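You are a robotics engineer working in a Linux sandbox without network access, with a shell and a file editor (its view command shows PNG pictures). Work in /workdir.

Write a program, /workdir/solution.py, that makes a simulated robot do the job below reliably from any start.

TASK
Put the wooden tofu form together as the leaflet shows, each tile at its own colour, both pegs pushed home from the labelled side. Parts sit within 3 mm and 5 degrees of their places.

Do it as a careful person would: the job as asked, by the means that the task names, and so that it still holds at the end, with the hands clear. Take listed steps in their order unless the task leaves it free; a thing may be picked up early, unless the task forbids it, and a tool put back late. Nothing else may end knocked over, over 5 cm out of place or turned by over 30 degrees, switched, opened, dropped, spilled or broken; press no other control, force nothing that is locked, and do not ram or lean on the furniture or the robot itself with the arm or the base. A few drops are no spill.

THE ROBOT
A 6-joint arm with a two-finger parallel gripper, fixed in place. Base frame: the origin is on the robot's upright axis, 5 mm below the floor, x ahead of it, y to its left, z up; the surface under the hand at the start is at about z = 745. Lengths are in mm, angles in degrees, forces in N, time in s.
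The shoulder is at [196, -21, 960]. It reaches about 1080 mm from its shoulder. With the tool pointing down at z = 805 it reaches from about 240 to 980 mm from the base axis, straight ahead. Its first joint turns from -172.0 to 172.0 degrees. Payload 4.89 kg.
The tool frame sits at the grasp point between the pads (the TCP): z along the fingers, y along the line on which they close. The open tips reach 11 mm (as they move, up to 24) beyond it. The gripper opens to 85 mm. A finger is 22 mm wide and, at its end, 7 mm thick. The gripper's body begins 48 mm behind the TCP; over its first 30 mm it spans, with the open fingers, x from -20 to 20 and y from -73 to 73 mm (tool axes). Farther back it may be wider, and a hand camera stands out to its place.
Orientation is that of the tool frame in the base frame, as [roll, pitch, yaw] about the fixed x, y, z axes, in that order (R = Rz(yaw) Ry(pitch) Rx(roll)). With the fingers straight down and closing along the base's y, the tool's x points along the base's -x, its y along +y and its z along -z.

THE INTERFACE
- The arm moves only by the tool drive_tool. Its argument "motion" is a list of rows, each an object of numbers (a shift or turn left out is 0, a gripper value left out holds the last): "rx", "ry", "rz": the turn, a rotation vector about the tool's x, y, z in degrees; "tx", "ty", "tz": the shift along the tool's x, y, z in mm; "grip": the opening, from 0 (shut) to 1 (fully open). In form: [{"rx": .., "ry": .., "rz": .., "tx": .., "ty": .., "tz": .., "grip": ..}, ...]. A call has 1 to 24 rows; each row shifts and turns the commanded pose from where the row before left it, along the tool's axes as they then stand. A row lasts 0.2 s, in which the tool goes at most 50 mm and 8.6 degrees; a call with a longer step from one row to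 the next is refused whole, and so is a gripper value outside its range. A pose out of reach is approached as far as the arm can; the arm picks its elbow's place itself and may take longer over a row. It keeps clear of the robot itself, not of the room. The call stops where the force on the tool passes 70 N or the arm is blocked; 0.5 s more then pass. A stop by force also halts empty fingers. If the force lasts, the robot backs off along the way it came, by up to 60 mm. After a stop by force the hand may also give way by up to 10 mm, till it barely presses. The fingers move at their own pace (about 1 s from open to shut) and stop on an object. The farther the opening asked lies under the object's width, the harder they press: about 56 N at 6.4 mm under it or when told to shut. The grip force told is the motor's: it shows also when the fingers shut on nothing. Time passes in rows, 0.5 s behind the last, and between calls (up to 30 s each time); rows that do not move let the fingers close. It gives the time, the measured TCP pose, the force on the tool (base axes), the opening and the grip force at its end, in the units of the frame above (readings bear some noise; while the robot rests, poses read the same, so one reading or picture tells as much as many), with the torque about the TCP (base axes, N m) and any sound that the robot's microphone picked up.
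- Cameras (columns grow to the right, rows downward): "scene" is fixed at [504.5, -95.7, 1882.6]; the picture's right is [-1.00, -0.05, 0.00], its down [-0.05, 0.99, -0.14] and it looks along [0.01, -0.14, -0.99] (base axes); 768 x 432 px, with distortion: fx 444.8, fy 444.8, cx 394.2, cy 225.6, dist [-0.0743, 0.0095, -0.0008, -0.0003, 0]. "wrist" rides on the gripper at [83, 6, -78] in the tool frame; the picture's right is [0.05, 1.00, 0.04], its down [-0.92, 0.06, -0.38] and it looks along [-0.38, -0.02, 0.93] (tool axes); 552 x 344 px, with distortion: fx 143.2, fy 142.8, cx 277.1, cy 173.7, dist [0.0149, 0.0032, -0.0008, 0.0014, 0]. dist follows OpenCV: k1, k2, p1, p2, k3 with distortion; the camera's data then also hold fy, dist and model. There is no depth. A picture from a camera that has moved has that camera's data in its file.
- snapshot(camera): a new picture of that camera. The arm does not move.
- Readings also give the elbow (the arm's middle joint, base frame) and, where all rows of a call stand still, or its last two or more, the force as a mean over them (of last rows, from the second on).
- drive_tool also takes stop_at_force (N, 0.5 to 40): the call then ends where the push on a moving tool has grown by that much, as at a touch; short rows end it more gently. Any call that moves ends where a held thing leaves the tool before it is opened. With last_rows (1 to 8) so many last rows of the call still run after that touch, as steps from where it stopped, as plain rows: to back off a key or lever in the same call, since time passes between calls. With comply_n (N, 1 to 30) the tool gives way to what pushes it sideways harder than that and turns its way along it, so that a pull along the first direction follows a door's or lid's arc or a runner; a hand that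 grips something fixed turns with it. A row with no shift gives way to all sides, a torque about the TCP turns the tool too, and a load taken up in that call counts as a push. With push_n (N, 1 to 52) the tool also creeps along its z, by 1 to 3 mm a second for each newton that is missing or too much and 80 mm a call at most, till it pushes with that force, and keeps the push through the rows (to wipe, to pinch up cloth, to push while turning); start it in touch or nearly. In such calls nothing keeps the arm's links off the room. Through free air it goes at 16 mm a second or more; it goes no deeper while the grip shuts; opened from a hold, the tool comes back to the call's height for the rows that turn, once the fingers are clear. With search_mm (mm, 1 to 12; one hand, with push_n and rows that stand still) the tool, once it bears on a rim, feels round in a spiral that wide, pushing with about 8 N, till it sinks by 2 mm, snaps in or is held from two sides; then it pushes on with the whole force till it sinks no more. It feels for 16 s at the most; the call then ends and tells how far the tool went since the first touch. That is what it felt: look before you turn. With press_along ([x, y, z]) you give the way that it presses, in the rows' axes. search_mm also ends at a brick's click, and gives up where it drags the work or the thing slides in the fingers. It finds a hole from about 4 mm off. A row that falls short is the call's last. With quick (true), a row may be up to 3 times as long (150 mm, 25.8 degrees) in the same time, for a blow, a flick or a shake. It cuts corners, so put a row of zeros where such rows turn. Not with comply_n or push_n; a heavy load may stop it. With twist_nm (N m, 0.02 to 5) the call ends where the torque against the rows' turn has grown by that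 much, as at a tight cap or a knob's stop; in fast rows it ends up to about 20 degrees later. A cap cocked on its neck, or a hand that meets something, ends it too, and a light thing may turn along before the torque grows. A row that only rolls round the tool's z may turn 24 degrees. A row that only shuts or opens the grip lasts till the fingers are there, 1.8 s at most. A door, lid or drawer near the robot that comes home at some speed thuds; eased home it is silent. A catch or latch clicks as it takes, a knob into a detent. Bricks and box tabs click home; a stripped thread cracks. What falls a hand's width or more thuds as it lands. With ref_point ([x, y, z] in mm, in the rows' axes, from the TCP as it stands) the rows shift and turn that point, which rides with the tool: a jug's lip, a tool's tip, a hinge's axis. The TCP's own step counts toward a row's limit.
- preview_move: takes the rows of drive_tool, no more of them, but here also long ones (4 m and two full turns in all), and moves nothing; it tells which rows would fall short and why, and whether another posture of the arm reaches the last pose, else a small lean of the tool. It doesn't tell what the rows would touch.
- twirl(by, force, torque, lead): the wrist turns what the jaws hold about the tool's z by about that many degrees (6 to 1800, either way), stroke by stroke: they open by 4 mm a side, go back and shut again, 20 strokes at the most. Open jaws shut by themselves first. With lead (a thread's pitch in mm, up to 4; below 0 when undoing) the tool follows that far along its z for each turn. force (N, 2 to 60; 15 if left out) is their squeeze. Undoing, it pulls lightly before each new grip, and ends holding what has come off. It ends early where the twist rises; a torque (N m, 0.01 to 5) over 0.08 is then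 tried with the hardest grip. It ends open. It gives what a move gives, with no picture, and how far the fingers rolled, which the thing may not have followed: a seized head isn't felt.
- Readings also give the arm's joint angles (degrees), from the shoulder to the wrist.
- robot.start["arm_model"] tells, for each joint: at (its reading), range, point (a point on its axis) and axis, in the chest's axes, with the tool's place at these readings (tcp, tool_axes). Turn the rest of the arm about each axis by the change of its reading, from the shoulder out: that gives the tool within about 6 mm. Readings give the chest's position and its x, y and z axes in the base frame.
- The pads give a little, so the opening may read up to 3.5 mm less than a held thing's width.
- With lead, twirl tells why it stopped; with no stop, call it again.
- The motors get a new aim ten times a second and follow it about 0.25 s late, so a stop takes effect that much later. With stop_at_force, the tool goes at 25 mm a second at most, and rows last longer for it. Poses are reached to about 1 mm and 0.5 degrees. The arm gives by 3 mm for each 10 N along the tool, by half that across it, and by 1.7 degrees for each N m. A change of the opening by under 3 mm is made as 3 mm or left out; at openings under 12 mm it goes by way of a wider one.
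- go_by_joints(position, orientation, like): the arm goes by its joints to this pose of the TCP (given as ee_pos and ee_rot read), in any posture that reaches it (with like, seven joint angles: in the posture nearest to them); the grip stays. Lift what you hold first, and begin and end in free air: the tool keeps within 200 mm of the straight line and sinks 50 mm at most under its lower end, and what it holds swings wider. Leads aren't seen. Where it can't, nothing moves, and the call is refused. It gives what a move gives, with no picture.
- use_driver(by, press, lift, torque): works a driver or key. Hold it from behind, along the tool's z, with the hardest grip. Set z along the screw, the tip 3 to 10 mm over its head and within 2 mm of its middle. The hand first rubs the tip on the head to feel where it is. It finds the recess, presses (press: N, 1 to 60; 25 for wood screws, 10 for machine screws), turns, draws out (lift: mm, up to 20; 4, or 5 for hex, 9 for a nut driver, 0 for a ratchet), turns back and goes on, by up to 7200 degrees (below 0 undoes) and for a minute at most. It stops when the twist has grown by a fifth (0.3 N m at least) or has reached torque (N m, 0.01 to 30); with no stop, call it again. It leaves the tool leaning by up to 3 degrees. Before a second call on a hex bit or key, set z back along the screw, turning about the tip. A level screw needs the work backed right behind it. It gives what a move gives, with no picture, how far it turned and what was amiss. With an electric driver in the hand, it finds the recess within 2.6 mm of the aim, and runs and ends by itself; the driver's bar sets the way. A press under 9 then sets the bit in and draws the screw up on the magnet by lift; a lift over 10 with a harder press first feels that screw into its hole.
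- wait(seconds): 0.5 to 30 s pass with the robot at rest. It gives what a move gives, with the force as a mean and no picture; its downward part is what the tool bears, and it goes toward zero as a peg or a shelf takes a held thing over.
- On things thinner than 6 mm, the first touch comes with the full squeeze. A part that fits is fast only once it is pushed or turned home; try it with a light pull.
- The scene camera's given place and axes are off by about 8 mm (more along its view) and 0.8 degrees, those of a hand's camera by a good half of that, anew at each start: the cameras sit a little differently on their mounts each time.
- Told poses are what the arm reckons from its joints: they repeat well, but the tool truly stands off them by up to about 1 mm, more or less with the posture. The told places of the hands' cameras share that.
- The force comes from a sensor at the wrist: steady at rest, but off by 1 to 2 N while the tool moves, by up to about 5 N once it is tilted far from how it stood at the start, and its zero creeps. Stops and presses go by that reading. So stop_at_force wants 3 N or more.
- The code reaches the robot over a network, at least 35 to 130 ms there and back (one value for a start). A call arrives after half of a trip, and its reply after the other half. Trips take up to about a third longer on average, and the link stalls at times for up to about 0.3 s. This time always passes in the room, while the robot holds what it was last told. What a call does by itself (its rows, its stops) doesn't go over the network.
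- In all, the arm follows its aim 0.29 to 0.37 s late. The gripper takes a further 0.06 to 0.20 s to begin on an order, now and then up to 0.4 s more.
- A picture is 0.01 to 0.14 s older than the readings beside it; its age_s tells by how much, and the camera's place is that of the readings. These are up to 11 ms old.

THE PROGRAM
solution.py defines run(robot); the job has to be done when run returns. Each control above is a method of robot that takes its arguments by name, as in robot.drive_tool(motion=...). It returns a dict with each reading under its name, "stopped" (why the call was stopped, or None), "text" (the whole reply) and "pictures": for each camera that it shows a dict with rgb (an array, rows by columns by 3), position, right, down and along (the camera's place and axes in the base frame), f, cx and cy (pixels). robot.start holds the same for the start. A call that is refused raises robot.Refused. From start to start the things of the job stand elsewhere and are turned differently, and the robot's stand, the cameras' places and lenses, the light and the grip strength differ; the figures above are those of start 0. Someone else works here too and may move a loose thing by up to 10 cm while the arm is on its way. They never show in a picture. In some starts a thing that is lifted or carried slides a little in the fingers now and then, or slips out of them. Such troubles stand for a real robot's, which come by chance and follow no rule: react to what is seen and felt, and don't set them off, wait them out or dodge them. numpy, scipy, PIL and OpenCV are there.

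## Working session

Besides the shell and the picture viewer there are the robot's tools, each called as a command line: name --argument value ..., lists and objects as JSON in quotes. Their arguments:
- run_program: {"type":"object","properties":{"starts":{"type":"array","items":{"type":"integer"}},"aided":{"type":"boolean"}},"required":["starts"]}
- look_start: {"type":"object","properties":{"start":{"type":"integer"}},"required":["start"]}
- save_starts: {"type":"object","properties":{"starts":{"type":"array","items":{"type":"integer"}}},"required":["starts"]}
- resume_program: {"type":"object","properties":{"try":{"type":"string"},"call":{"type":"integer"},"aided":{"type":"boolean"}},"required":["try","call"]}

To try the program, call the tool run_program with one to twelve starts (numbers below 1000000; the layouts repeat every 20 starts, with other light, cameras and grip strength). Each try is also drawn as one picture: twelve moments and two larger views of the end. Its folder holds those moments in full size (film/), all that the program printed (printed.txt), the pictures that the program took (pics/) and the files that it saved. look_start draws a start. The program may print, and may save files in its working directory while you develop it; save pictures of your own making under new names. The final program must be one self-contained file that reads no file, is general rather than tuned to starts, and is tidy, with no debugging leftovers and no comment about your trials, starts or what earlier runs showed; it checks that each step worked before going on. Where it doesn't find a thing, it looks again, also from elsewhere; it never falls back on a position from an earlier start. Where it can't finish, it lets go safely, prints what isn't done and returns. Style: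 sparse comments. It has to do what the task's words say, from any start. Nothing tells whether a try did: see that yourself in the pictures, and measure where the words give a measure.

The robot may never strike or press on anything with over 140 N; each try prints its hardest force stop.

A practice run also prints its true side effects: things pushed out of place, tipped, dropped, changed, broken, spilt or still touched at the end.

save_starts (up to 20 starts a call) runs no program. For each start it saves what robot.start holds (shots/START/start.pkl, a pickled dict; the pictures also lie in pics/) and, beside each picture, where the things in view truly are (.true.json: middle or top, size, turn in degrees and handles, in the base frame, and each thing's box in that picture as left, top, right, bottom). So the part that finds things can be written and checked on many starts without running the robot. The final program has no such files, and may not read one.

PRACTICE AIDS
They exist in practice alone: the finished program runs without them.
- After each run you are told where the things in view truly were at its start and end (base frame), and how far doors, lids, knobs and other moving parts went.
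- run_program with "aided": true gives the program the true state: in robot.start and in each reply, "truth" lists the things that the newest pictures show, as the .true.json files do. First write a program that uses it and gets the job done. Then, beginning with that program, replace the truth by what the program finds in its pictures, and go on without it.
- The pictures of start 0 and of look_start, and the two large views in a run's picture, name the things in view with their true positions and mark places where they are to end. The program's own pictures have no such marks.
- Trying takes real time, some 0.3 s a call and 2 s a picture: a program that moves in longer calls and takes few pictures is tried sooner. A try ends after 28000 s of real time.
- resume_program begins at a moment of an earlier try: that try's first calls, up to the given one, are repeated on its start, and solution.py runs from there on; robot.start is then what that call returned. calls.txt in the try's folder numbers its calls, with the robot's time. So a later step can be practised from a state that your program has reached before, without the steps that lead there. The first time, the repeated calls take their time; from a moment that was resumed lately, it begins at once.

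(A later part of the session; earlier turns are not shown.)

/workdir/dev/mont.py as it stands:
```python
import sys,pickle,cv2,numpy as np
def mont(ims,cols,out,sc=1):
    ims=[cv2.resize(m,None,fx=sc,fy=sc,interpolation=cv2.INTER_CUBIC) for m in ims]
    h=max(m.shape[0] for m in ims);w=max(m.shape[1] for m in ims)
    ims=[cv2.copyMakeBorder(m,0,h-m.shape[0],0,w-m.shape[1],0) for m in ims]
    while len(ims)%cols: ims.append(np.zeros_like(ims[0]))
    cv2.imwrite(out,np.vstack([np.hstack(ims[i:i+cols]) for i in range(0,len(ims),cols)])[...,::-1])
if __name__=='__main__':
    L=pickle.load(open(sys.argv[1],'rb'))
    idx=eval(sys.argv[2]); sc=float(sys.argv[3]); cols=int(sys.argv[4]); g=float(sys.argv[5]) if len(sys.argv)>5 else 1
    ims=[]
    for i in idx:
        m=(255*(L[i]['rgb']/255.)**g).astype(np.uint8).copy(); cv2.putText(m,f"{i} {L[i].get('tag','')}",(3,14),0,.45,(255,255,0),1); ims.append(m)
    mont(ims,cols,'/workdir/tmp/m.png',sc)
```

run_program --starts '[1,2,3,5,7,10]' --aided true

```text
start 1: the program ran to its end; ended at 2023 s after 1208 calls; force stops 0; side effects: none; picture: runs/014_start1/film.png
truly, at the start (base frame, mm): mould base middle [487.0, -431.0, 807.0], turned -44.0 degrees; mould side middle [338.0, -632.0, 777.0], turned 50.0 degrees; mould side middle [303.0, -602.0, 777.0], turned 50.0 degrees; green pattern tile middle [122.0, -542.0, 752.0], turned -157.0 degrees; press block middle [430.0, -653.0, 773.0], turned -143.0 degrees; yellow pattern tile middle [760.0, 3.0, 767.0], turned 9.0 degrees; press block middle [735.0, -78.0, 781.0], turned -118.0 degrees; red pattern tile middle [197.0, -424.0, 752.0], turned 67.0 degrees; press block middle [659.0, -126.0, 781.0], turned -83.0 degrees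; cross board middle [842.0, -126.0, 774.0], turned 39.0 degrees; cross board middle [816.0, -94.0, 774.0], turned 64.0 degrees; cross board middle [741.0, -208.0, 774.0], turned 39.0 degrees; cross board middle [715.0, -176.0, 774.0], turned 39.0 degrees; press bar middle [245.0, -564.0, 761.0], turned 59.0 degrees; locking peg middle [690.0, 45.0, 755.0], turned -86.0 degrees; locking peg middle [555.0, -159.0, 755.0], turned -57.0 degrees
truly, at the end (base frame, mm): mould base middle [486.0, -433.0, 807.0], turned -43.0 degrees; mould side middle [467.0, -453.0, 788.0], turned 137.0 degrees; mould side middle [505.0, -412.0, 788.0], turned 137.0 degrees; press block middle [599.0, -304.0, 773.0], turned 137.0 degrees; yellow pattern tile middle [486.0, -433.0, 771.0], turned -133.0 degrees; press block middle [691.0, -385.0, 773.0], turned -43.0 degrees; red pattern tile middle [527.0, -471.0, 771.0], turned -133.0 degrees; press block middle [445.0, -395.0, 803.0], turned 47.0 degrees; cross board middle [506.0, -452.0, 791.0], turned -133.0 degrees; cross board middle [424.0, -376.0, 791.0], turned -134.0 degrees; cross board middle [465.0, -414.0, 791.0], turned -134.0 degrees; cross board middle [547.0, -490.0, 791.0], turned -133.0 degrees; press bar middle [245.0, -564.0, 761.0], turned 59.0 degrees; locking peg middle [690.0, 45.0, 755.0], turned -86.0 degrees; locking peg middle [555.0, -159.0, 755.0], turned -57.0 degrees; mould leaflet middle [736.0, -631.0, 879.0], turned -126.0 degrees
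green tile: it is no longer where it was
press block: it doesn't go in
press block: it doesn't sit in its place
press block: the hand met something on its way down
press block: the hand met something on its way down
press block: the hand met something on its way down
press block: the hand met something on its way down
press block: the hand met something on its way down
press block: the hand met something on its way down
press block: the hand met something on its way down
press block: the fingers met something beside it
press block: it is no longer where it was
press block: the fingers didn't close on it
press block: it is no longer where it was
press block: the fingers didn't close on it
Not in place: press block, press block, press block, press bar, locking peg, locking peg
filled 9 real 2019 cpu 185

start 2: the program ran to its end; ended at 1193 s after 593 calls; force stops 0; side effects: none; picture: runs/014_start2/film.png
truly, at the start (base frame, mm): mould base middle [714.0, -309.0, 805.0], turned -139.0 degrees; mould side middle [973.0, -70.0, 771.0], turned 52.0 degrees; mould side middle [907.0, -31.0, 771.0], turned 48.0 degrees; green pattern tile middle [274.0, -546.0, 749.0], turned 99.0 degrees; press block middle [368.0, -362.0, 767.0], turned 31.0 degrees; yellow pattern tile middle [469.0, -347.0, 756.0], turned -120.0 degrees; press block middle [445.0, -503.0, 775.0], turned -81.0 degrees; red pattern tile middle [392.0, -446.0, 760.0], turned -133.0 degrees; press block middle [389.0, -577.0, 775.0], turned 124.0 degrees; cross board middle [579.0, -519.0, 768.0], turned -134.0 degrees; cross board middle [544.0, -487.0, 768.0], turned 47.0 degrees; cross board middle [478.0, -627.0, 768.0], turned 47.0 degrees; cross board middle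 [444.0, -594.0, 768.0], turned 47.0 degrees; press bar middle [905.0, 24.0, 753.0], turned 48.0 degrees; locking peg middle [907.0, 158.0, 754.0], turned 114.0 degrees; locking peg middle [786.0, -2.0, 754.0], turned 45.0 degrees
truly, at the end (base frame, mm): mould base middle [714.0, -309.0, 805.0], turned -139.0 degrees; mould side middle [693.0, -285.0, 784.0], turned -139.0 degrees; mould side middle [735.0, -333.0, 784.0], turned 41.0 degrees; press block middle [761.0, -267.0, 801.0], turned -49.0 degrees; yellow pattern tile middle [714.0, -309.0, 764.0], turned 131.0 degrees; press block middle [445.0, -503.0, 775.0], turned -81.0 degrees; red pattern tile middle [666.0, -350.0, 764.0], turned 42.0 degrees; press block middle [389.0, -577.0, 775.0], turned 124.0 degrees; cross board middle [737.0, -288.0, 787.0], turned 131.0 degrees; cross board middle [690.0, -330.0, 787.0], turned -49.0 degrees; cross board middle [643.0, -371.0, 787.0], turned -49.0 degrees; cross board middle [785.0, -247.0, 787.0], turned -49.0 degrees; press bar middle [905.0, 24.0, 753.0], turned 48.0 degrees; locking peg middle [907.0, 158.0, 754.0], turned 114.0 degrees; locking peg middle [786.0, -2.0, 754.0], turned 45.0 degrees; mould leaflet middle [940.0, -532.0, 869.0], turned -148.0 degrees
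press block: it doesn't sit in its place
press block: it is no longer where it was
press block: it is no longer where it was
press block: it is no longer where it was
press block: it is no longer where it was
press block: it is no longer where it was
press block: there is no room to take it
press block: there is no room to take it
press block: it is no longer where it was
press block: there is no room to take it
press block: it is no longer where it was
press block: there is no room to take it
press block: there is no room to take it
press block: there is no room to take it
Not in place: press block, press block, press block, press bar, locking peg, locking peg
filled 9 real 1104 cpu 265

start 3: the program ran to its end; ended at 1047 s after 576 calls; force stops 0; side effects: none; picture: runs/014_start3/film.png
truly, at the start (base frame, mm): mould base middle [676.0, -311.0, 802.0], turned -140.0 degrees; mould side middle [853.0, -41.0, 770.0], turned 44.0 degrees; mould side middle [819.0, -6.0, 770.0], turned 44.0 degrees; green pattern tile middle [253.0, -490.0, 744.0], turned 106.0 degrees; press block middle [474.0, -313.0, 766.0], turned -121.0 degrees; yellow pattern tile middle [412.0, -277.0, 744.0], turned 49.0 degrees; press block middle [424.0, -515.0, 774.0], turned 121.0 degrees; red pattern tile middle [321.0, -407.0, 744.0], turned -45.0 degrees; press block middle [375.0, -564.0, 774.0], turned -38.0 degrees; cross board middle [544.0, -522.0, 768.0], turned 32.0 degrees; cross board middle [504.0, -506.0, 768.0], turned 45.0 degrees; cross board middle [438.0, -632.0, 768.0], turned 45.0 degrees; cross board middle [429.0, -600.0, 768.0], turned 36.0 degrees; press bar middle [814.0, 73.0, 754.0], turned -150.0 degrees; locking peg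 middle [765.0, 139.0, 755.0], turned 33.0 degrees; locking peg middle [604.0, -93.0, 747.0], turned 152.0 degrees
truly, at the end (base frame, mm): mould base middle [675.0, -311.0, 802.0], turned -140.0 degrees; mould side middle [694.0, -333.0, 782.0], turned 40.0 degrees; mould side middle [656.0, -288.0, 782.0], turned 40.0 degrees; press block middle [721.0, -273.0, 797.0], turned 130.0 degrees; yellow pattern tile middle [675.0, -311.0, 764.0], turned -140.0 degrees; press block middle [544.0, -204.0, 766.0], turned 40.0 degrees; press block middle [539.0, -201.0, 822.0], turned -140.0 degrees; cross board middle [698.0, -292.0, 785.0], turned -50.0 degrees; cross board middle [653.0, -330.0, 785.0], turned -50.0 degrees; cross board middle [742.0, -254.0, 785.0], turned 130.0 degrees; press bar middle [814.0, 73.0, 754.0], turned -150.0 degrees; locking peg middle [765.0, 139.0, 755.0], turned 33.0 degrees; locking peg middle [604.0, -93.0, 747.0], turned 152.0 degrees; mould bar board middle [796.0, 18.0, 748.0], turned -136.0 degrees; mould tile board middle [422.0, -519.0, 748.0], turned -135.0 degrees
press block: it doesn't sit in its place
press block: the hand met something on its way down
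press block: the hand met something on its way down
press block: the hand met something on its way down
press block: the hand met something on its way down
press block: the hand met something on its way down
press block: the hand met something on its way down
press block: the hand met something on its way down
press block: the hand met something on its way down
press block: the hand met something on its way down
press block: the hand met something on its way down
press block: the hand met something on its way down
press block: the hand met something on its way down
press block: the hand met something on its way down
Not in place: press block, press block, press block, press bar, locking peg, locking peg
filled 9 real 897 cpu 43

start 5: the program ran to its end; ended at 1058 s after 596 calls; force stops 0; side effects: none; picture: runs/014_start5/film.png
truly, at the start (base frame, mm): mould base middle [630.0, -126.0, 815.0], turned -12.0 degrees; mould side middle [803.0, 153.0, 781.0], turned -121.0 degrees; mould side middle [770.0, 166.0, 781.0], turned 59.0 degrees; green pattern tile middle [218.0, -345.0, 753.0], turned 56.0 degrees; press block middle [347.0, -547.0, 777.0], turned 164.0 degrees; yellow pattern tile middle [328.0, -157.0, 753.0], turned 76.0 degrees; press block middle [377.0, -356.0, 785.0], turned 172.0 degrees; red pattern tile middle [275.0, -250.0, 753.0], turned -43.0 degrees; press block middle [343.0, -423.0, 785.0], turned -21.0 degrees; cross board middle [520.0, -344.0, 778.0], turned 60.0 degrees; cross board middle [480.0, -321.0, 778.0], turned 61.0 degrees; cross board middle [448.0, -470.0, 778.0], turned 60.0 degrees; cross board middle [408.0, -447.0, 778.0], turned 60.0 degrees; press bar middle [699.0, 198.0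, 764.0], turned 60.0 degrees; locking peg middle [727.0, 346.0, 765.0], turned -179.0 degrees; locking peg middle [576.0, 228.0, 757.0], turned 136.0 degrees
truly, at the end (base frame, mm): mould base middle [630.0, -126.0, 815.0], turned -12.0 degrees; mould side middle [636.0, -96.0, 794.0], turned 168.0 degrees; mould side middle [623.0, -157.0, 794.0], turned 168.0 degrees; press block middle [569.0, -113.0, 810.0], turned -12.0 degrees; yellow pattern tile middle [629.0, -127.0, 774.0], turned -102.0 degrees; press block middle [860.0, -8.0, 837.0], turned -12.0 degrees; red pattern tile middle [691.0, -140.0, 774.0], turned 168.0 degrees; press block middle [863.0, -8.0, 777.0], turned 168.0 degrees; cross board middle [599.0, -120.0, 797.0], turned -102.0 degrees; cross board middle [721.0, -146.0, 797.0], turned -102.0 degrees; cross board middle [660.0, -133.0, 797.0], turned -102.0 degrees; cross board middle [538.0, -107.0, 797.0], turned -102.0 degrees; press bar middle [699.0, 198.0, 764.0], turned 60.0 degrees; locking peg middle [727.0, 346.0, 765.0], turned -179.0 degrees; locking peg middle [576.0, 228.0, 757.0], turned 136.0 degrees; mould leaflet middle [900.0, -296.0, 880.0], turned -132.0 degrees
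press block: it doesn't sit in its place
press block: the hand met something on its way down
press block: the hand met something on its way down
press block: the hand met something on its way down
press block: the hand met something on its way down
press block: the hand met something on its way down
press block: the hand met something on its way down
press block: the hand met something on its way down
press block: the hand met something on its way down
press block: the hand met something on its way down
press block: the hand met something on its way down
press block: the hand met something on its way down
press block: the hand met something on its way down
press block: the hand met something on its way down
Not in place: press block, press block, press block, press bar, locking peg, locking peg
filled 9 real 879 cpu 41

start 7: the program ran to its end; ended at 1291 s after 864 calls; force stops 0; side effects: none; picture: runs/014_start7/film.png
truly, at the start (base frame, mm): mould base middle [487.0, -411.0, 807.0], turned 130.0 degrees; mould side middle [751.0, -275.0, 773.0], turned 35.0 degrees; mould side middle [720.0, -231.0, 773.0], turned 35.0 degrees; green pattern tile middle [28.0, -544.0, 749.0], turned -90.0 degrees; press block middle [467.0, -672.0, 768.0], turned -141.0 degrees; yellow pattern tile middle [109.0, -457.0, 744.0], turned 17.0 degrees; press block middle [186.0, -594.0, 777.0], turned 172.0 degrees; red pattern tile middle [140.0, -535.0, 761.0], turned -148.0 degrees; press block middle [82.0, -635.0, 777.0], turned 10.0 degrees; cross board middle [301.0, -655.0, 770.0], turned 32.0 degrees; cross board middle [276.0, -615.0, 770.0], turned -172.0 degrees; cross board middle [176.0, -733.0, 770.0], turned 32.0 degrees;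 cross board middle [176.0, -700.0, 770.0], turned 30.0 degrees; press bar middle [684.0, -179.0, 755.0], turned -158.0 degrees; locking peg middle [761.0, -37.0, 756.0], turned 37.0 degrees; locking peg middle [622.0, -138.0, 756.0], turned -71.0 degrees
truly, at the end (base frame, mm): mould base middle [532.0, -496.0, 807.0], turned 130.0 degrees; mould side middle [556.0, -476.0, 785.0], turned -50.0 degrees; mould side middle [507.0, -516.0, 785.0], turned -50.0 degrees; press block middle [571.0, -544.0, 802.0], turned -140.0 degrees; yellow pattern tile middle [532.0, -495.0, 765.0], turned -140.0 degrees; press block middle [186.0, -594.0, 777.0], turned 172.0 degrees; red pattern tile middle [491.0, -447.0, 765.0], turned -50.0 degrees; press block middle [82.0, -635.0, 777.0], turned 10.0 degrees; cross board middle [511.0, -471.0, 789.0], turned -140.0 degrees; cross board middle [551.0, -520.0, 789.0], turned 40.0 degrees; cross board middle [592.0, -569.0, 789.0], turned 40.0 degrees; cross board middle [471.0, -423.0, 789.0], turned -140.0 degrees; press bar middle [684.0, -179.0, 755.0], turned -158.0 degrees; locking peg middle [761.0, -37.0, 756.0], turned 37.0 degrees; mould leaflet middle [641.0, -756.0, 871.0], turned -146.0 degrees; mould bar board middle [699.0, -201.0, 749.0], turned -145.0 degrees
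press block: it doesn't sit in its place
press block: it is no longer where it was
press block: it is no longer where it was
press block: it is no longer where it was
press block: it is no longer where it was
press block: the hand met something on its way down
press block: the hand met something on its way down
press block: it is no longer where it was
press block: the hand met something on its way down
press block: it is no longer where it was
press block: the fingers met something beside it
press block: there is no room to take it
press block: there is no room to take it
press block: there is no room to take it
Not in place: press block, press block, press block, press bar, locking peg, locking peg
filled 9 real 1185 cpu 224

start 10: the program ran to its end; ended at 3574 s after 2599 calls; force stops 0; side effects: mould plain on the floor; picture: runs/014_start10/film.png
truly, at the start (base frame, mm): mould base middle [666.0, -329.0, 815.0], turned -134.0 degrees; mould side middle [931.0, -127.0, 780.0], turned 46.0 degrees; mould side middle [892.0, -63.0, 780.0], turned 44.0 degrees; green pattern tile middle [241.0, -486.0, 752.0], turned 6.0 degrees; press block middle [705.0, -476.0, 776.0], turned 98.0 degrees; yellow pattern tile middle [436.0, -295.0, 752.0], turned -82.0 degrees; press block middle [414.0, -524.0, 785.0], turned -168.0 degrees; red pattern tile middle [309.0, -416.0, 752.0], turned 60.0 degrees; press block middle [345.0, -616.0, 785.0], turned -32.0 degrees; cross board middle [546.0, -544.0, 777.0], turned 50.0 degrees; cross board middle [509.0, -514.0, 777.0], turned 50.0 degrees; cross board middle [425.0, -658.0, 777.0], turned 49.0 degrees; cross board middle [414.0, -629.0, 777.0], turned -129.0 degrees; press bar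 middle [840.0, -30.0, 762.0], turned 46.0 degrees; locking peg middle [767.0, 75.0, 755.0], turned 19.0 degrees; locking peg middle [683.0, -9.0, 755.0], turned -88.0 degrees
truly, at the end (base frame, mm): mould base middle [664.0, -328.0, 815.0], turned -134.0 degrees; mould side middle [687.0, -351.0, 793.0], turned 46.0 degrees; mould side middle [641.0, -306.0, 793.0], turned 46.0 degrees; green pattern tile middle [710.0, -282.0, 773.0], turned -44.0 degrees; press block middle [705.0, -476.0, 776.0], turned 98.0 degrees; yellow pattern tile middle [220.0, 253.0, 31.0], turned 134.0 degrees; press block middle [414.0, -524.0, 785.0], turned -168.0 degrees; red pattern tile middle [619.0, -374.0, 773.0], turned 136.0 degrees; press block middle [345.0, -616.0, 785.0], turned -32.0 degrees; cross board middle [546.0, -544.0, 777.0], turned 50.0 degrees; cross board middle [509.0, -514.0, 777.0], turned 50.0 degrees; cross board middle [425.0, -658.0, 777.0], turned 49.0 degrees; cross board middle [414.0, -629.0, 777.0], turned -129.0 degrees; press bar middle [840.0, -30.0, 762.0], turned 46.0 degrees; locking peg middle [767.0, 75.0, 755.0], turned 19.0 degrees; locking peg middle [683.0, -9.0, 755.0], turned -88.0 degrees
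red tile: it is no longer where it was
yellow tile: it slipped out of the fingers
yellow tile: it was not found
yellow tile: it was not found
yellow tile: it was not found
yellow tile: it was not found
yellow tile: it was not found
yellow tile: it was not found
yellow tile: it was not found
yellow tile: it was not found
yellow tile: it was not found
yellow tile: it was not found
yellow tile: it was not found
yellow tile: it was not found
yellow tile: it was not found
Not in place: yellow tile, cross board, cross board, cross board, cross board, press block, press block, press block, press bar, locking peg, locking peg
filled 4 real 2522 cpu 129
```

```bash
cd /workdir && grep -n "press block" runs/014_start3/notes.txt | head -5; awk '/press block$/{c++} c>=1 && c<=3' runs/014_start3/notes.txt | cut -c1-260 | head -70
```

```text
167:727s p89 press block
186:798s p100 PRINT press block: it doesn't sit in its place
187:798s p100 press block
203:863s p110 PRINT press block: the hand met something on its way down
204:863s p110 press block
727s p89 press block
732s p91   seen 1.00 [0. 0. 1.] 0.00 -0.16 [vs truth [0. 0.17 1.16] y-0.0 t0/0]
732s p91   plan 0.04 33.45 [ 0. 0. 61.02] 0.00
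746s p92   pre-grasp 0.99 [vs truth [0.21 0.09 1.24] y0.4 t0/0]
750s p92   at grasp [-0.4 0.13 0.15 0.2 0.1 0.02]
752s p92   gap 17.30 17.45 66.30 [ 0.26 0.55 -0.11]
760s p93   held 0 | 0.79 [-0.31 -0.15 -0. 0. 0. ] | 0.81 [-0.03 -0.13 -0.43 0.04 0. ] | 0.81 [-0.32 -0.13 -0.16 0.48 0.01] | 0.81 [-0.33 -0.13 -0.16 0.48 0.01]
760s p93   base 0.94 0.91 [-0.34 -0.21 -0.13 0.03]
766s p94   held 0 | 0.82 [ 0.03 0.01 -0. 0. 0.08] | 0.84 [ 0.18 0.02 -0.34 0.09 0.07] | 0.84 [ 0.09 0.02 -0.27 0.28 0.07] | 0.84 [ 0.09 0.02 -0.27 0.28 0.07]
766s p94   base 0.87 0.89 [ 0.22 0.51 0.28 -0. ]
770s p94   aligned [-0.18 -0.14 41.69] [-0.18 -0.14 41.69] [0. 0.]
773s p94   feel 0 [-0.46 -0.17 31.49] [-0.46 -0.17 31.49] [ 0.3 0.6 -0.5] [-0.11 0.05 0.01]
778s p94   seated [-0.6 0.42 0.09] [-0.6 0.42 0.09] [0.3 0.8 1.2] [-0.17 0.05 0. ]
789s p96   base 0.83 0.91 [ 0.12 -0.39 0.06 -0.01]
789s p96   merits [0.92 0.82]
789s p96   inspect 0.00 [ 0.8 0.6 -0.41 0.68 -0.87 -0.36] [vs truth [-0.85 -0.15 0.4 ] y-0.0 t1/0]
798s p100   base 0.88 0.88 [-0.03 -0. 0.04 -0.03]
798s p100   merits [0.89 0.79]
798s p100   inspect 0.00 [ 0.59 0.53 -0.6 0.5 -0.52 -0. ] [vs truth [-0.76 -0.13 0.25] y0.3 t1/0]
798s p100 PRINT press block: it doesn't sit in its place
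798s p100 press block
806s p104   base 0.91 0.89 [-0.15 -0.02 -0.23 0.03]
815s p106   seen 1.00 [ 0. -0. 1.] 0.00 8.01 [vs truth [-0.12 0.73 1.33] y-0.1 t0/0]
815s p106   plan 0.04 33.45 [ 0. 0. 61.02] 0.00
830s p107   pre-grasp 0.98 [vs truth [0.05 0.59 1.37] y0.3 t0/0]
834s p107   at grasp [-0.22 -0.12 -0.43 -0.1 -0.3 -0.05]
836s p107   gap 17.50 17.45 66.90 [0.05 0.25 0.07]
843s p108   held 0 | 0.89 [-0.37 -0.25 -0. 0. 0.04] | 0.89 [-0.23 -0.25 -0.21 -0.03 0.04] | 0.89 [-0.42 -0.25 -0. 0.11 0.04] | 0.89 [-0.41 -0.25 -0.01 0.1 0.04]
843s p108   base 0.93 0.90 [ 0.27 0.11 -0.09 0.02]
849s p108   insert: the hand met something on its way down
851s p109   held 0 | 0.87 [-0.04 -0.02 -0. 0. 0.06] | 0.87 [ 0.02 -0.02 -0.09 -0.01 0.06] | 0.87 [ 0.1 -0.01 -0.17 -0.1 0.05] | 0.86 [ 0.1 -0.01 -0.16 -0.1 0.05]
851s p109   base 0.94 0.88 [-0.36 0.02 -0.08 -0.03]
856s p109   insert: the hand met something on its way down
858s p110   held 0 | 0.87 [ 0. 0.04 -0. 0. 0.01] | 0.87 [ 0.06 0.04 -0.09 0.02 0.01] | 0.87 [ 0.09 0.04 -0.12 0.03 0.01] | 0.87 [ 0.09 0.04 -0.12 0.03 0.01]
858s p110   base 0.93 0.90 [ 0.22 0.1 -0.09 0.02]
863s p110   insert: the hand met something on its way down
863s p110 PRINT press block: the hand met something on its way down
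863s p110 press block
866s p111   held 0 | 0.84 [-0.01 -0.03 0. -0. 0.06] | 0.83 [-0.04 -0.03 0.07 -0.03 0.06] | 0.84 [ 0.03 -0.03 -0.01 -0.14 0.05] | 0.83 [ 0.03 -0.03 -0.01 -0.14 0.05]
878s p111   put down -0.03 [0. 0. 1.] 0.20 [0.2 0.8 0.2]
890s p113 stock True block 1.00 [ 0. 1. -0.] [vs truth [ 9.77 -169.57 6.37] y1.9 t36/0] block 0.70 [ 0. -0. 1.] [vs truth [ 19.65 -182.46 18.38] y-35.7 t0/0]
890s p113   seen 1.00 [-0. -0. 1.] 0.00 8.10 [vs truth [-0.38 0.07 1.42] y0.2 t0/0]
890s p113   plan 0.04 33.45 [ 0. 0. 61.02] 0.00
900s p114   pre-grasp 0.99 [vs truth [-0.16 0.05 1.42] y0.3 t0/0]
904s p114   at grasp [ 0.48 0.05 -0.07 0.09 -0. -0.03]
906s p114   gap 17.50 17.45 66.40 [-0.21 0.74 0.77]
914s p115   held 0 | 0.81 [-0.43 -0.09 -0. 0. -0.07] | 0.81 [-0.24 -0.08 -0.32 0.01 -0.06] | 0.82 [-0.72 -0.09 0.14 0.53 -0.07] | 0.82 [-0.72 -0.09 0.14 0.52 -0.07]
914s p115   base 0.94 0.89 [-0.09 -0.01 0.07 -0.01]
919s p115   insert: the hand met something on its way down
921s p116   held 0 | 0.78 [-0.03 0. -0. 0. -0.06] | 0.78 [ 0.01 0.01 -0.07 0.02 -0.06] | 0.79 [-0.22 0.02 0.12 0.36 -0.07] | 0.78 [-0.22 0.02 0.12 0.36 -0.07]
921s p116   base 0.94 0.87 [-0.11 -0.04 0.07 0. ]
926s p116   insert: the hand met something on its way down
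928s p117   held 0 | 0.83 [-0.02 -0.12 -0. 0. 0.04] | 0.84 [ 0.01 -0.12 -0.1 0.06 0.03] | 0.85 [-0.32 -0.12 0.19 0.53 0.06] | 0.85 [-0.32 -0.12 0.19 0.52 0.07]
928s p117   base 0.94 0.88 [ 0.14 -0.12 -0.08 0.02]
934s p117   insert: the hand met something on its way down
934s p117 PRINT press block: the hand met something on its way down
```

```bash
cd /workdir && awk '/yellow tile$/{c++} c>=1 && c<=2' runs/014_start10/notes.txt | cut -c1-260 | head -40; grep -h relief runs/014_start*/notes.txt | cut -c1-60
```

```text
424s p58 yellow tile
430s p60   seen 0.97 [-0. -0. 1.] 0.00 -0.53 [vs truth [-0.44 0.66 -1.29] y-0.0 t0/0]
430s p60   plan 1.21 67.78 [ 0. 0. 25.14] 0.00
443s p61   pre-grasp 0.99 [vs truth [-0.26 0.44 -1.06] y-0.0 t0/0]
448s p61   at grasp [ 0.13 0.08 -0.32 -0.2 0. -0. ]
449s p61   gap 52.00 51.78 30.90 [-0.13 -0.08 0.6 ]
453s p62   held 0 | 0.85 [-0.32 -0.03 -0. -0. 0.03] | 0.85 [-0.21 -0.04 -0.09 -0.06 0.05] | 0.86 [-0.24 -0.05 0.19 -0.69 -0.02] | 0.86 [-0.25 -0.05 0.19 -0.68 -0.02]
453s p62   relief 24.12 24.12
456s p62 stopped: stopped in row 10: the held thing left the tool; the commanded pose is now the measured one
456s p62 SOUND heard: thud, thud
457s p62   insert: it slipped out of the fingers
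457s p62 PRINT yellow tile: it slipped out of the fingers
457s p62 yellow tile
470s p66   base 0.90 0.85 [-0.16 0.08 0. 0.02]
548s p94   base 0.88 0.85 [-0.09 -0.03 0.09 -0.02]
679s p142 PRINT yellow tile: it was not found
246s p45   relief 11.67 11.67
335s p53   relief 15.66 15.66
419s p61   relief 14.05 14.05
261s p41   relief 13.66 13.66
366s p54   relief 8.85 8.85
453s p62   relief 24.12 24.12
238s p40   relief 5.45 5.45
245s p41   relief 8.95 9.40
326s p49   relief 5.73 5.73
330s p50   relief 6.79 8.57
413s p58   relief 10.98 10.98
245s p40   relief 4.42 4.42
249s p41   relief 13.27 9.20
329s p49   relief 15.96 15.96
408s p57   relief 18.23 18.23
241s p40   relief 16.77 16.77
328s p48   relief 33.08 33.08
416s p56   relief 36.92 36.92
374s p67   relief 25.98 25.98
458s p75   relief 20.47 20.47
534s p83   relief 31.11 31.11
```

```bash
cd /workdir; ls runs/014_start10 runs/014_start10/film; awk '$2>445 && $2<460 || $3>445 && $3<460' runs/014_start10/calls.txt | head; grep -n " 45[0-9]\.\| 44[89]\." runs/014_start10/calls.txt | cut -c1-300 | head -20; grep -h "gap " runs/014_start*/notes.txt | awk '{print $4,$5,$6}' | head -70 | column -c 200
```

```text
runs/014_start10:
calls.txt
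film
film.png
log.pkl
notes.txt
pics
printed.txt
solution.py

runs/014_start10/film:
00_0s.png
01_88s.png
02_184s.png
03_361s.png
04_695s.png
05_956s.png
06_1183s.png
07_1613s.png
08_2201s.png
09_2708s.png
10_3162s.png
11_3574s.png
254 447.6 s drive_tool
255 449.4 s drive_tool
256 451.2 s drive_tool
257 452.9 s drive_tool
258 453.1 s snapshot
259 455.9 s drive_tool
260 457.2 s drive_tool
255:255 449.4 s drive_tool
256:256 451.2 s drive_tool
257:257 452.9 s drive_tool
258:258 453.1 s snapshot
259:259 455.9 s drive_tool
260:260 457.2 s drive_toolbash: column: command not found
```

View /workdir/runs/014_start10/film.png

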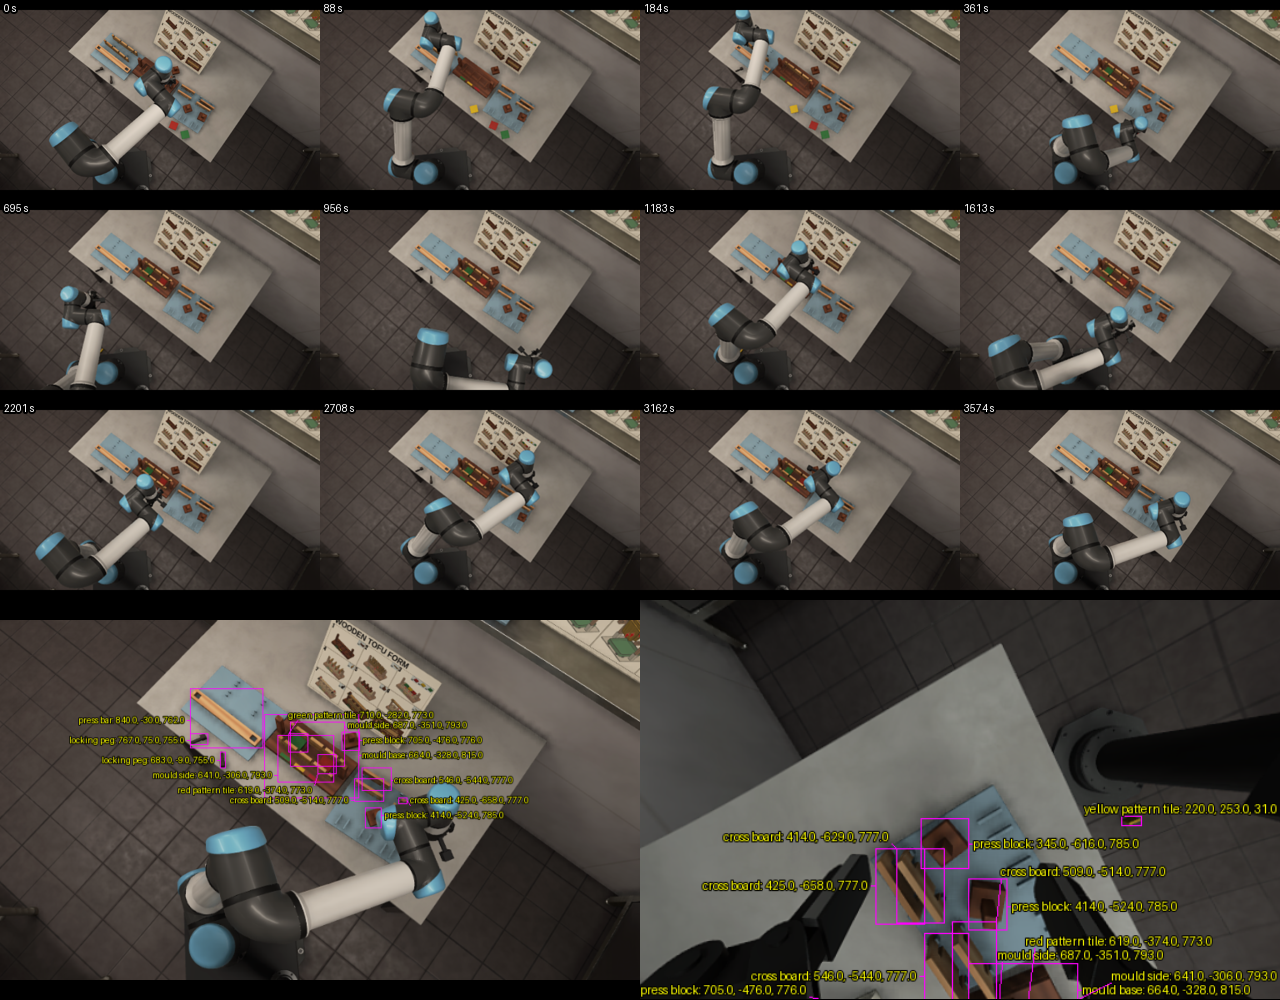

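```bash
cd /workdir && cat dev/slides.py; python3 dev/slides.py 012; echo; python3 dev/slides.py 014; echo; python3 dev/slides.py 011; grep -H "SOUND\|slipped" runs/01*/notes.txt | cut -c1-140
```

```text
import re,glob,sys
import numpy as np
for f in sorted(glob.glob(f'runs/{sys.argv[1]}_start*/notes.txt')):
    cur=''
    for l in open(f):
        m=re.match(r'(\d+)s p(\d+) (\w.*)',l)
        if m and not m.group(3).startswith(('stock','PRINT','stopped','SOUND')): cur=m.group(3)
        if ' held ' in l and '|' in l:
            i=int(l.split('held')[1].split()[0]); p=l.split('|')[i+1]
            v=np.array(re.search(r'\[(.*)\]',p).group(1).split(),float)
            if abs(v).max()>1.3: print(f[5:16],l.split()[0],l.split()[1],cur,i,p.strip())
        if 'slipped' in l or 'SOUND' in l: print(f[5:16],l.strip()[:150])
012_start1/ 325s p52 PRINT red tile: the part slipped out of the fingers
012_start11 200s p38 mould side 1 0.89 [ 0.04 0.12 3.7 -0.06 0.05]
012_start11 366s p52 red tile 1 0.88 [-0.25 0.05 2.48 0.18 0.14]
012_start3/ 189s p38 mould side 1 0.87 [-0.42 -0.15 4.69 0.19 0.01]
012_start35 501s p97 PRINT yellow tile: the part slipped out of the fingers
012_start35 564s p111 PRINT yellow tile: the part slipped out of the fingers
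012_start35 630s p126 yellow tile 1 0.65 [-0.02 -0.09 1.35 -0.02 -0.02]
012_start35 1005s p168 press block 1 0.64 [-0.03 0.17 6.44 -0.05 0.02]
012_start6/ 283s p40 PRINT red tile: the part slipped out of the fingers
012_start8/ 825s p101 press block 1 0.83 [ 0.26 0.27 4.33 0.05 -0.01]
012_start8/ 897s p109 press block 1 0.76 [ 0.24 0.09 4.17 0.08 -0.03]
012_start8/ 985s p120 press bar 3 0.83 [-0.38 0.38 1.59 4.14 0.01]

014_start1/ 348s p55 red tile 1 0.81 [ 0.17 0.2 5.15 -0.08 0.08]
014_start1/ 492s p69 cross board 1 0.81 [ 0.08 0.04 4.72 -0.01 0.08]
014_start1/ 622s p83 cross board 1 0.78 [-0.04 0.2 1.51 -0.01 0.22]
014_start1/ 1190s p113 press block 1 0.74 [-1.39 -0.71 3.28 -0.3 -0.09]
014_start1/ 1344s p135 press block 1 0.76 [-0.05 0.03 5.61 -0.12 0.13]
014_start1/ 1421s p144 press block 1 0.74 [-0.87 -0.15 1.83 -0.21 -0.01]
014_start10 116s p26 mould side 1 0.83 [-0.15 -0.15 3.02 0.02 0.12]
014_start10 155s p28 mould side 1 0.89 [ 0.46 0.03 2.95 0.04 -0.03]
014_start10 456s p62 SOUND heard: thud, thud
014_start10 457s p62   insert: it slipped out of the fingers
014_start10 457s p62 PRINT yellow tile: it slipped out of the fingers
014_start3/ 183s p34 mould side 1 0.91 [ 0.02 -0.04 2.7 0.08 -0.01]
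014_start3/ 333s p50 red tile 1 0.89 [ 0.06 -0.08 4.31 -0.07 0.03]
014_start3/ 685s p86 cross board 1 0.89 [-0.25 -0.09 -1.61 0.01 0.05]
014_start3/ 691s p87 cross board 1 0.88 [-0.11 -0.07 -1.46 -0.03 0.04]
014_start3/ 936s p118 press block 1 0.86 [-0.16 0.03 2.49 -0.11 0.14]
014_start3/ 954s p120 press block 1 0.86 [ 0.13 -0.03 3.73 -0.01 0.13]
014_start3/ 1025s p128 press block 1 0.86 [ 0.26 0.07 3.46 0.04 -0.03]

runs/012_start1/notes.txt:325s p52 PRINT red tile: the part slipped out of the fingers
runs/012_start35/notes.txt:501s p97 PRINT yellow tile: the part slipped out of the fingers
runs/012_start35/notes.txt:564s p111 PRINT yellow tile: the part slipped out of the fingers
runs/012_start6/notes.txt:283s p40 PRINT red tile: the part slipped out of the fingers
runs/014_start10/notes.txt:456s p62 SOUND heard: thud, thud
runs/014_start10/notes.txt:457s p62   insert: it slipped out of the fingers
runs/014_start10/notes.txt:457s p62 PRINT yellow tile: it slipped out of the fingersTraceback (most recent call last):
  File "/workdir/dev/slides.py", line 9, in <module>
    i=int(l.split('held')[1].split()[0]); p=l.split('|')[i+1]
ValueError: invalid literal for int() with base 10: 'True'
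```

```bash
cd /workdir && for s in 1 2 3 5 7 10; do echo "== $s"; grep -h " gap " runs/014_start$s/notes.txt | awk '{printf "%s/%s/%s  ", $4,$5,$6}' | cut -c1-230; echo; done; SC=1 C=3 python3 dev/ld.py 014_start10 61 62 63 64 65 66
```

```text
== 1
9.20/9.30/44.40  9.20/9.30/45.40  45.20/45.10/44.00  45.20/45.10/44.40  45.20/45.10/43.30  9.20/9.30/44.90  9.20/9.30/44.60  9.20/9.30/45.20  9.20/9.30/45.00  16.80/16.74/44.90  16.80/16.74/44.50  16.80/16.74/44.90  16.80/16.74/44

== 2
10.40/10.50/35.90  10.40/10.50/35.80  51.20/50.91/35.70  51.20/50.91/35.00  51.20/50.91/35.00  10.40/10.50/35.80  10.40/10.50/35.70  10.40/10.50/36.20  10.40/10.50/36.30  18.90/18.89/35.70  

== 3
9.60/9.70/66.70  9.60/9.70/66.40  47.30/47.02/64.70  47.30/47.02/62.80  47.30/47.02/63.50  9.60/9.70/66.70  9.60/9.70/66.40  9.60/9.70/66.90  9.60/9.70/66.20  17.30/17.45/66.30  17.50/17.45/66.90  17.50/17.45/66.40  

== 5
10.40/10.35/87.80  10.40/10.35/87.30  50.40/50.22/83.10  50.40/50.22/82.60  50.40/50.22/82.90  10.40/10.35/88.30  10.40/10.35/87.20  10.40/10.35/88.20  10.40/10.35/87.60  18.70/18.64/87.40  18.70/18.64/87.40  18.70/18.64/87.90  

== 7
10.30/10.54/97.10  10.30/10.54/96.90  51.10/51.11/92.50  51.10/51.11/91.00  51.10/51.11/91.50  51.10/51.11/92.40  10.30/10.54/96.60  10.30/10.54/96.40  10.30/10.54/96.50  10.30/10.54/96.50  18.80/18.97/96.80  67.20/51.11/0.00  

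== 10
10.80/10.68/31.00  10.80/10.68/31.10  52.00/51.78/30.40  52.00/51.78/29.60  52.00/51.78/30.90  
```

View /workdir/tmp/o.png

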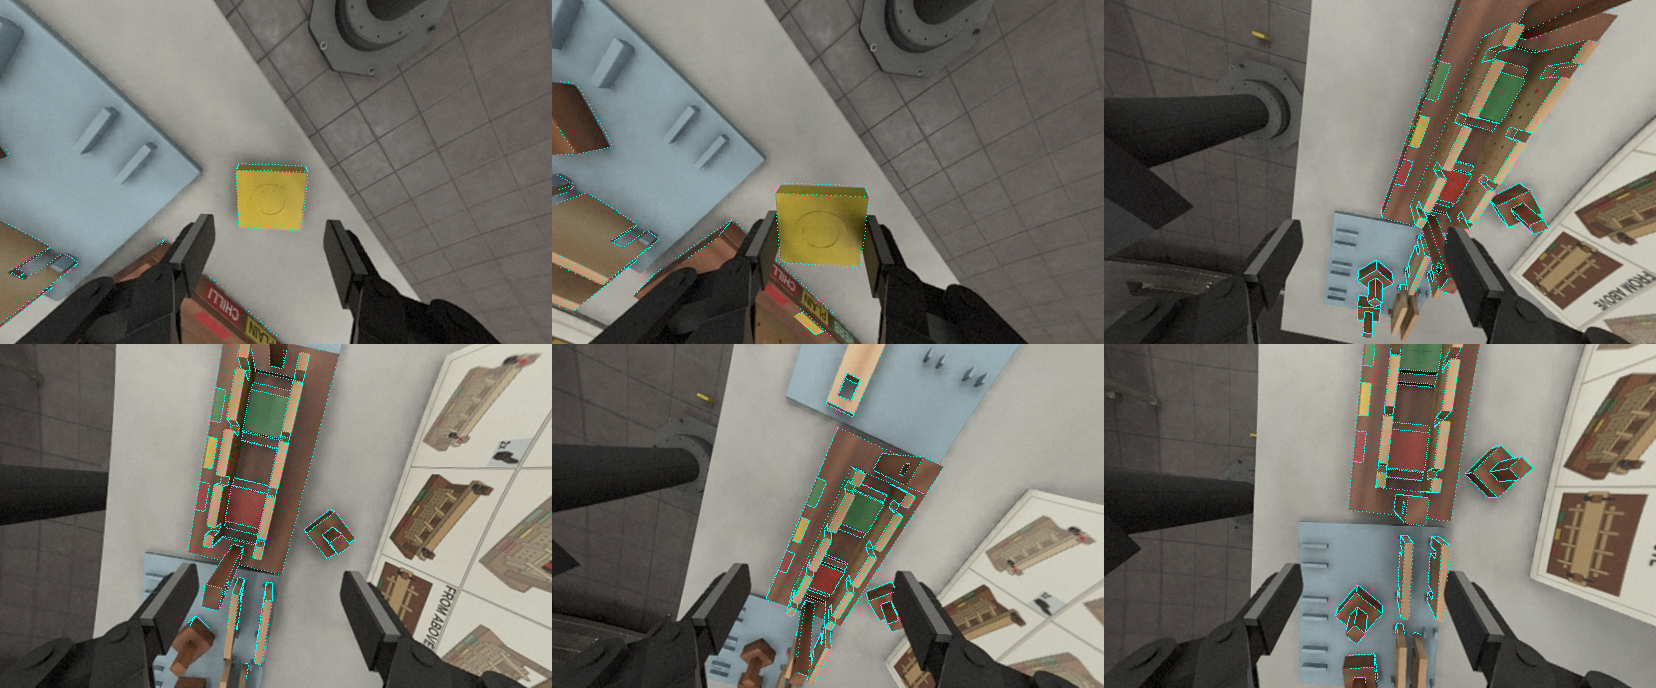

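```bash
cd /workdir && awk '/press block$/{c++} c==1' runs/014_start1/notes.txt | grep -v " held \| base " | cut -c1-170 | head -40; grep "inspect" runs/014_start1/notes.txt | cut -c1-150 | head -12
```

```text
873s p99 press block
877s p101   seen 1.00 [-0. -0. 1.] 0.00 0.12 [vs truth [-0.51 0.03 0.63] y-0.3 t0/0]
877s p101   plan 0.04 32.74 [ 0. 0. 59.54] 0.00
886s p102   pre-grasp 0.98 [vs truth [-0.39 -0.23 0.75] y-0.6 t0/0]
890s p102   at grasp [ 0.42 -0.09 0.22 0.01 -0.19 -0.29]
892s p102   gap 16.80 16.74 44.90 [0.32 0.15 0.03]
912s p104   aligned [-0.53 -0.21 40.23] [-0.53 -0.21 40.23] [0. 0.]
915s p104   feel 0 [-0.26 -0.5 30.23] [-0.26 -0.5 30.23] [-0.1 -0.4 -0.3] [ 0.06 -0.02 -0.01]
919s p104   seated [-0.03 -0.11 4.14] [-0.03 -0.11 4.14] [-0.4 -0.7 0.2] [ 0.13 -0.04 0. ]
927s p104   aligned [-0.12 -0.05 37.34] [-0.12 -0.05 37.34] [-0.27 0.24]
930s p104   feel 1 [ 0.09 0.16 30.54] [ 0.09 0.16 30.54] [-0.4 1. -0.4] [-0.11 -0.07 -0.02]
934s p104   seated [ 0.33 -0.05 4.14] [ 0.33 -0.05 4.14] [ 0.5 -0.4 0.4] [ 0.07 0.07 -0.02]
938s p104   aligned [ 0. -0.61 37.64] [ 0. -0.61 37.64] [ 0.04 -0.51]
940s p104   feel 2 [-0.14 -0.47 30.04] [-0.14 -0.47 30.04] [0.4 0.3 0.3] [-0.02 0.04 -0.01]
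944s p104   seated [-0.08 0.53 4.44] [-0.08 0.53 4.44] [0.1 0.3 0.6] [ 0. 0.02 -0.01]
950s p105   aligned [ 0.48 0.63 37.47] [ 0.48 0.63 37.47] [0.38 0.49]
953s p105   feel 3 [ 0.9 1.04 30.17] [ 0.9 1.04 30.17] [-2.3 2.4 0.6] [-0.01 0.06 0.03]
957s p105   seated [ 0.61 -0.09 4.36] [ 0.61 -0.09 4.36] [ 0.4 -0.6 0.5] [ 0.11 0.09 -0.02]
967s p105   aligned [-0.7 0.33 38.26] [-0.7 0.33 38.26] [-0.71 -0.13]
970s p105   feel 4 [-0.43 0.04 30.36] [-0.43 0.04 30.36] [ 0.2 0.1 -0.1] [ 0.01 0.04 -0.02]
974s p105   seated [-0.23 0.08 4.26] [-0.23 0.08 4.26] [-0.2 0.2 1.2] [ 0.03 -0.01 -0.02]
978s p105   aligned [ 0.76 -0.25 37.56] [ 0.76 -0.25 37.56] [ 0.68 -0.43]
980s p105   feel 5 [ 0.75 -0.49 29.76] [ 0.75 -0.49 29.76] [0. 0.2 0.4] [ 0.02 0.03 -0.01]
984s p105   seated [ 0.03 -0.64 4.16] [ 0.03 -0.64 4.16] [0. 0.4 1.2] [ 0. -0.02 0. ]
988s p106   aligned [-0.1 0.89 38.2 ] [-0.1 0.89 38.2 ] [-0.23 0.85]
990s p106   feel 6 [-0.25 0.86 37.3 ] [-0.25 0.86 37.3 ] [0. 0.6 0.6] [-0.07 0.02 -0.01]
994s p106   aligned [-0.64 -1.08 39.9 ] [-0.64 -1.08 39.9 ] [-0.44 -0.84]
996s p106   feel 7 [-1.01 -1.56 29.4 ] [-1.01 -1.56 29.4 ] [ 0.8 -0.1 -0.7] [0.1 0.06 0. ]
1000s p106   seated [-1.13 -0.45 4.4 ] [-1.13 -0.45 4.4 ] [ 0.7 -0.5 1.6] [0.14 0.04 0. ]
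1006s p106   aligned [ 1.09 0.31 38.61] [ 1.09 0.31 38.61] [0.96 0.35]
1007s p106   feel 8 [ 1.1 0.6 38.81] [ 1.1 0.6 38.81] [-0.2 0. 1.1] [ 0.1 0.02 -0.02]
1013s p107   aligned [-0.9 0.37 41.14] [-0.9 0.37 41.14] [-1. 0.41]
1016s p107   feel 9 [-1.18 0.67 29.14] [-1.18 0.67 29.14] [ 0.2 -0.5 -0.7] [ 0.08 0.05 -0.01]
1019s p107   seated [-0.13 0.64 4.35] [-0.13 0.64 4.35] [-0.7 1.2 -0.4] [ 0.05 0.1 -0.01]
1030s p107   aligned [ 0.79 -1.38 38.24] [ 0.79 -1.38 38.24] [ 0.48 -1.03]
1031s p107   feel 10 [ 0.37 -1.37 37.84] [ 0.37 -1.37 37.84] [-0.1 0.2 -0.3] [ 0.06 0.04 -0.04]
1034s p107   aligned [ 0.16 1.19 40.24] [ 0.16 1.19 40.24] [0.36 1.14]
1036s p107   feel 11 [ 0.02 1.19 37.54] [ 0.02 1.19 37.54] [0.1 0. 0.3] [ 0.06 0.03 -0.02]
1043s p108   aligned [-1.11 -0.47 39.79] [-1.11 -0.47 39.79] [-1.08 -0.62]
1045s p108   feel 12 [-0.53 -0.84 30.18] [-0.53 -0.84 30.18] [-0.3 -0.8 -0.5] [ 0.13 -0.04 -0.01]
133s p29   inspect 0.86 [ 0.26 -0.31 -0.05 -0.46 0.05 -0.05] [vs truth [ 0.1 -0.29 0.36] y0.4 t0/0]
198s p36   inspect 0.90 [ 0.27 0.33 0.06 -0.03 0.13 -0.02] [vs truth [-0.08 -0.39 0.7 ] y0.4 t0/0]
304s p49   inspect 0.90 [-0.76 0.04 -0.63 -0.06 0.15 -0.22] [vs truth [-0.36 -0.6 -0.86] y0.2 t0/0]
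391s p57   inspect 0.88 [ 0.89 0.55 -0.93 -0.22 -1.63 -0.05] [vs truth [ 0.09 -0.25 -1. ] y0.3 t2/0]
458s p65   inspect 0.95 [ 0.57 0.09 -0.16 -0.3 -0.48 -0.32] [vs truth [ 0.24 0.23 -0.5 ] y-0.9 t1/0]
522s p72   inspect 0.89 [ 0.04 -1.08 -0.13 -0.54 -0.09 0.05] [vs truth [0.02 0.1 0.23] y0.4 t1/0]
587s p79   inspect 0.81 [-0.6 -0.84 -0.15 -0.67 0.05 -0.01] [vs truth [-0.16 -0.53 0.13] y0.4 t1/0]
800s p92   inspect 0.84 [ 0.57 0.52 0.09 0.2 -0.16 0.61] [vs truth [-0.38 -0.48 0.26] y-0.5 t0/0]
873s p99   inspect 0.78 [-0. -0.36 0.14 0.13 0.47 -0.12] [vs truth [-0.36 -0.03 0.48] y-0.4 t0/0]
1267s p120   inspect 0.00 [-0.01 0.67 -0.14 1.09 -0.34 -1.22] [vs truth [0.64 0.34 0.44] y-1.3 t1/0]
1275s p124   inspect 0.00 [-0.09 -0.42 -0.46 -0.25 -0.16 -0.15] [vs truth [ 0.43 0.07 -0.05] y-0.2 t0/0]
```

```bash
cd /workdir && grep -B4 -A5 "tile: it is no" runs/014_start1/notes.txt runs/014_start10/notes.txt -h | cut -c1-200; awk '/green tile$/{c++} c==1 || c==2' runs/014_start7/notes.txt | cut -c1-200 | head -16; grep -h "^[0-9]*s p[0-9]* stock b" runs/014_start*/notes.txt
```

```text
198s p36 green tile
204s p38   seen 0.96 [-0. -0. 1.] 0.00 0.30 [vs truth [-0.33 0.37 0.42] y-0.2 t0/0]
204s p38   plan 2.18 61.10 [ 0. 0. 22.93] 0.00
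215s p39   pre-grasp 0.00 [vs truth [61.65 47.35 0.43] y0.9 t0/0]
215s p39 PRINT green tile: it is no longer where it was
215s p39 green tile
222s p41 stock False tile 0.93 [-0. -0. 1.] [vs truth [-0.08 0.64 0.63] y-0.3 t0/0]
222s p41   seen 0.00 [-0. -0. 1.] 0.00 0.30 [vs truth [61.67 47.37 0.42] y0.8 t0/0]
227s p43   seen 0.98 [ 0. -0. 1.] 0.00 0.29 [vs truth [-0.29 0.02 0.41] y0.4 t0/0]
227s p43   plan 2.18 61.10 [ 0. 0. 22.93] 0.00
--
315s p45 red tile
322s p47   seen 1.00 [-0. -0. 1.] 0.00 -0.05 [vs truth [ 0.13 0.57 -0.81] y0.5 t0/0]
322s p47   plan 2.00 67.78 [ 0. 0. 21.94] 0.00
333s p48   pre-grasp 0.03 [vs truth [26.13 15.56 -0.82] y1.5 t0/0]
333s p48 PRINT red tile: it is no longer where it was
333s p48 red tile
341s p50 stock False tile 1.00 [-0. -0. 1.] [vs truth [-0.44 0.15 -0.91] y0.2 t0/0]
341s p50   seen 0.06 [-0. -0. 1.] 0.00 -0.05 [vs truth [26.13 15.57 -0.81] y1.5 t0/0]
346s p52   seen 1.00 [-0. -0. 1.] 0.00 -0.22 [vs truth [-0.3 0.28 -0.98] y0.3 t0/0]
346s p52   plan 2.00 67.78 [ 0. 0. 21.94] 0.00
286s p59 green tile
286s p59   preview refused 2.22
286s p59   preview refused 2.22
286s p59   preview refused 2.22
286s p59   preview refused 2.22
286s p59   preview refused 2.26
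286s p59   preview refused 2.26
286s p59   preview refused 2.26
286s p59   preview refused 2.26
286s p59   preview refused 3.42
286s p59   preview refused 3.42
286s p59   preview refused 3.42
286s p59   preview refused 3.42
286s p59   preview refused 3.46
286s p59   preview refused 3.46
286s p59   preview refused 3.46
67s p22 stock ba98 si98 si98 cr93 cr89 cr88 cr83 bl97 bl99 bl96 pe100 pe100 ti100 ti88 ti99
71s p22 stock ba100 si98 si98 cr93 cr81 cr81 cr82 bl97 bl98 bl100 pe100 pe99 ti99 ti97 ti99
67s p22 stock ba86 si95 si92 cr84 cr81 bl98 bl95 bl92 pe94 pe97 ti91 ti89 ti92 cr79 cr75
68s p22 stock ba96 si98 si96 cr88 cr92 cr89 bl99 bl99 bl94 pe100 pe99 ti97 ti100 ti99 cr85
69s p22 stock ba97 si94 si92 cr95 cr96 cr92 cr92 bl98 bl97 bl94 pe100 pe100 ti99 ti94 ti94
134s p45 stock ba99 si98 si96 cr96 cr93 cr87 cr91 bl98 bl99 bl100 pe100 pe100 ti96 ti96 ti99
```

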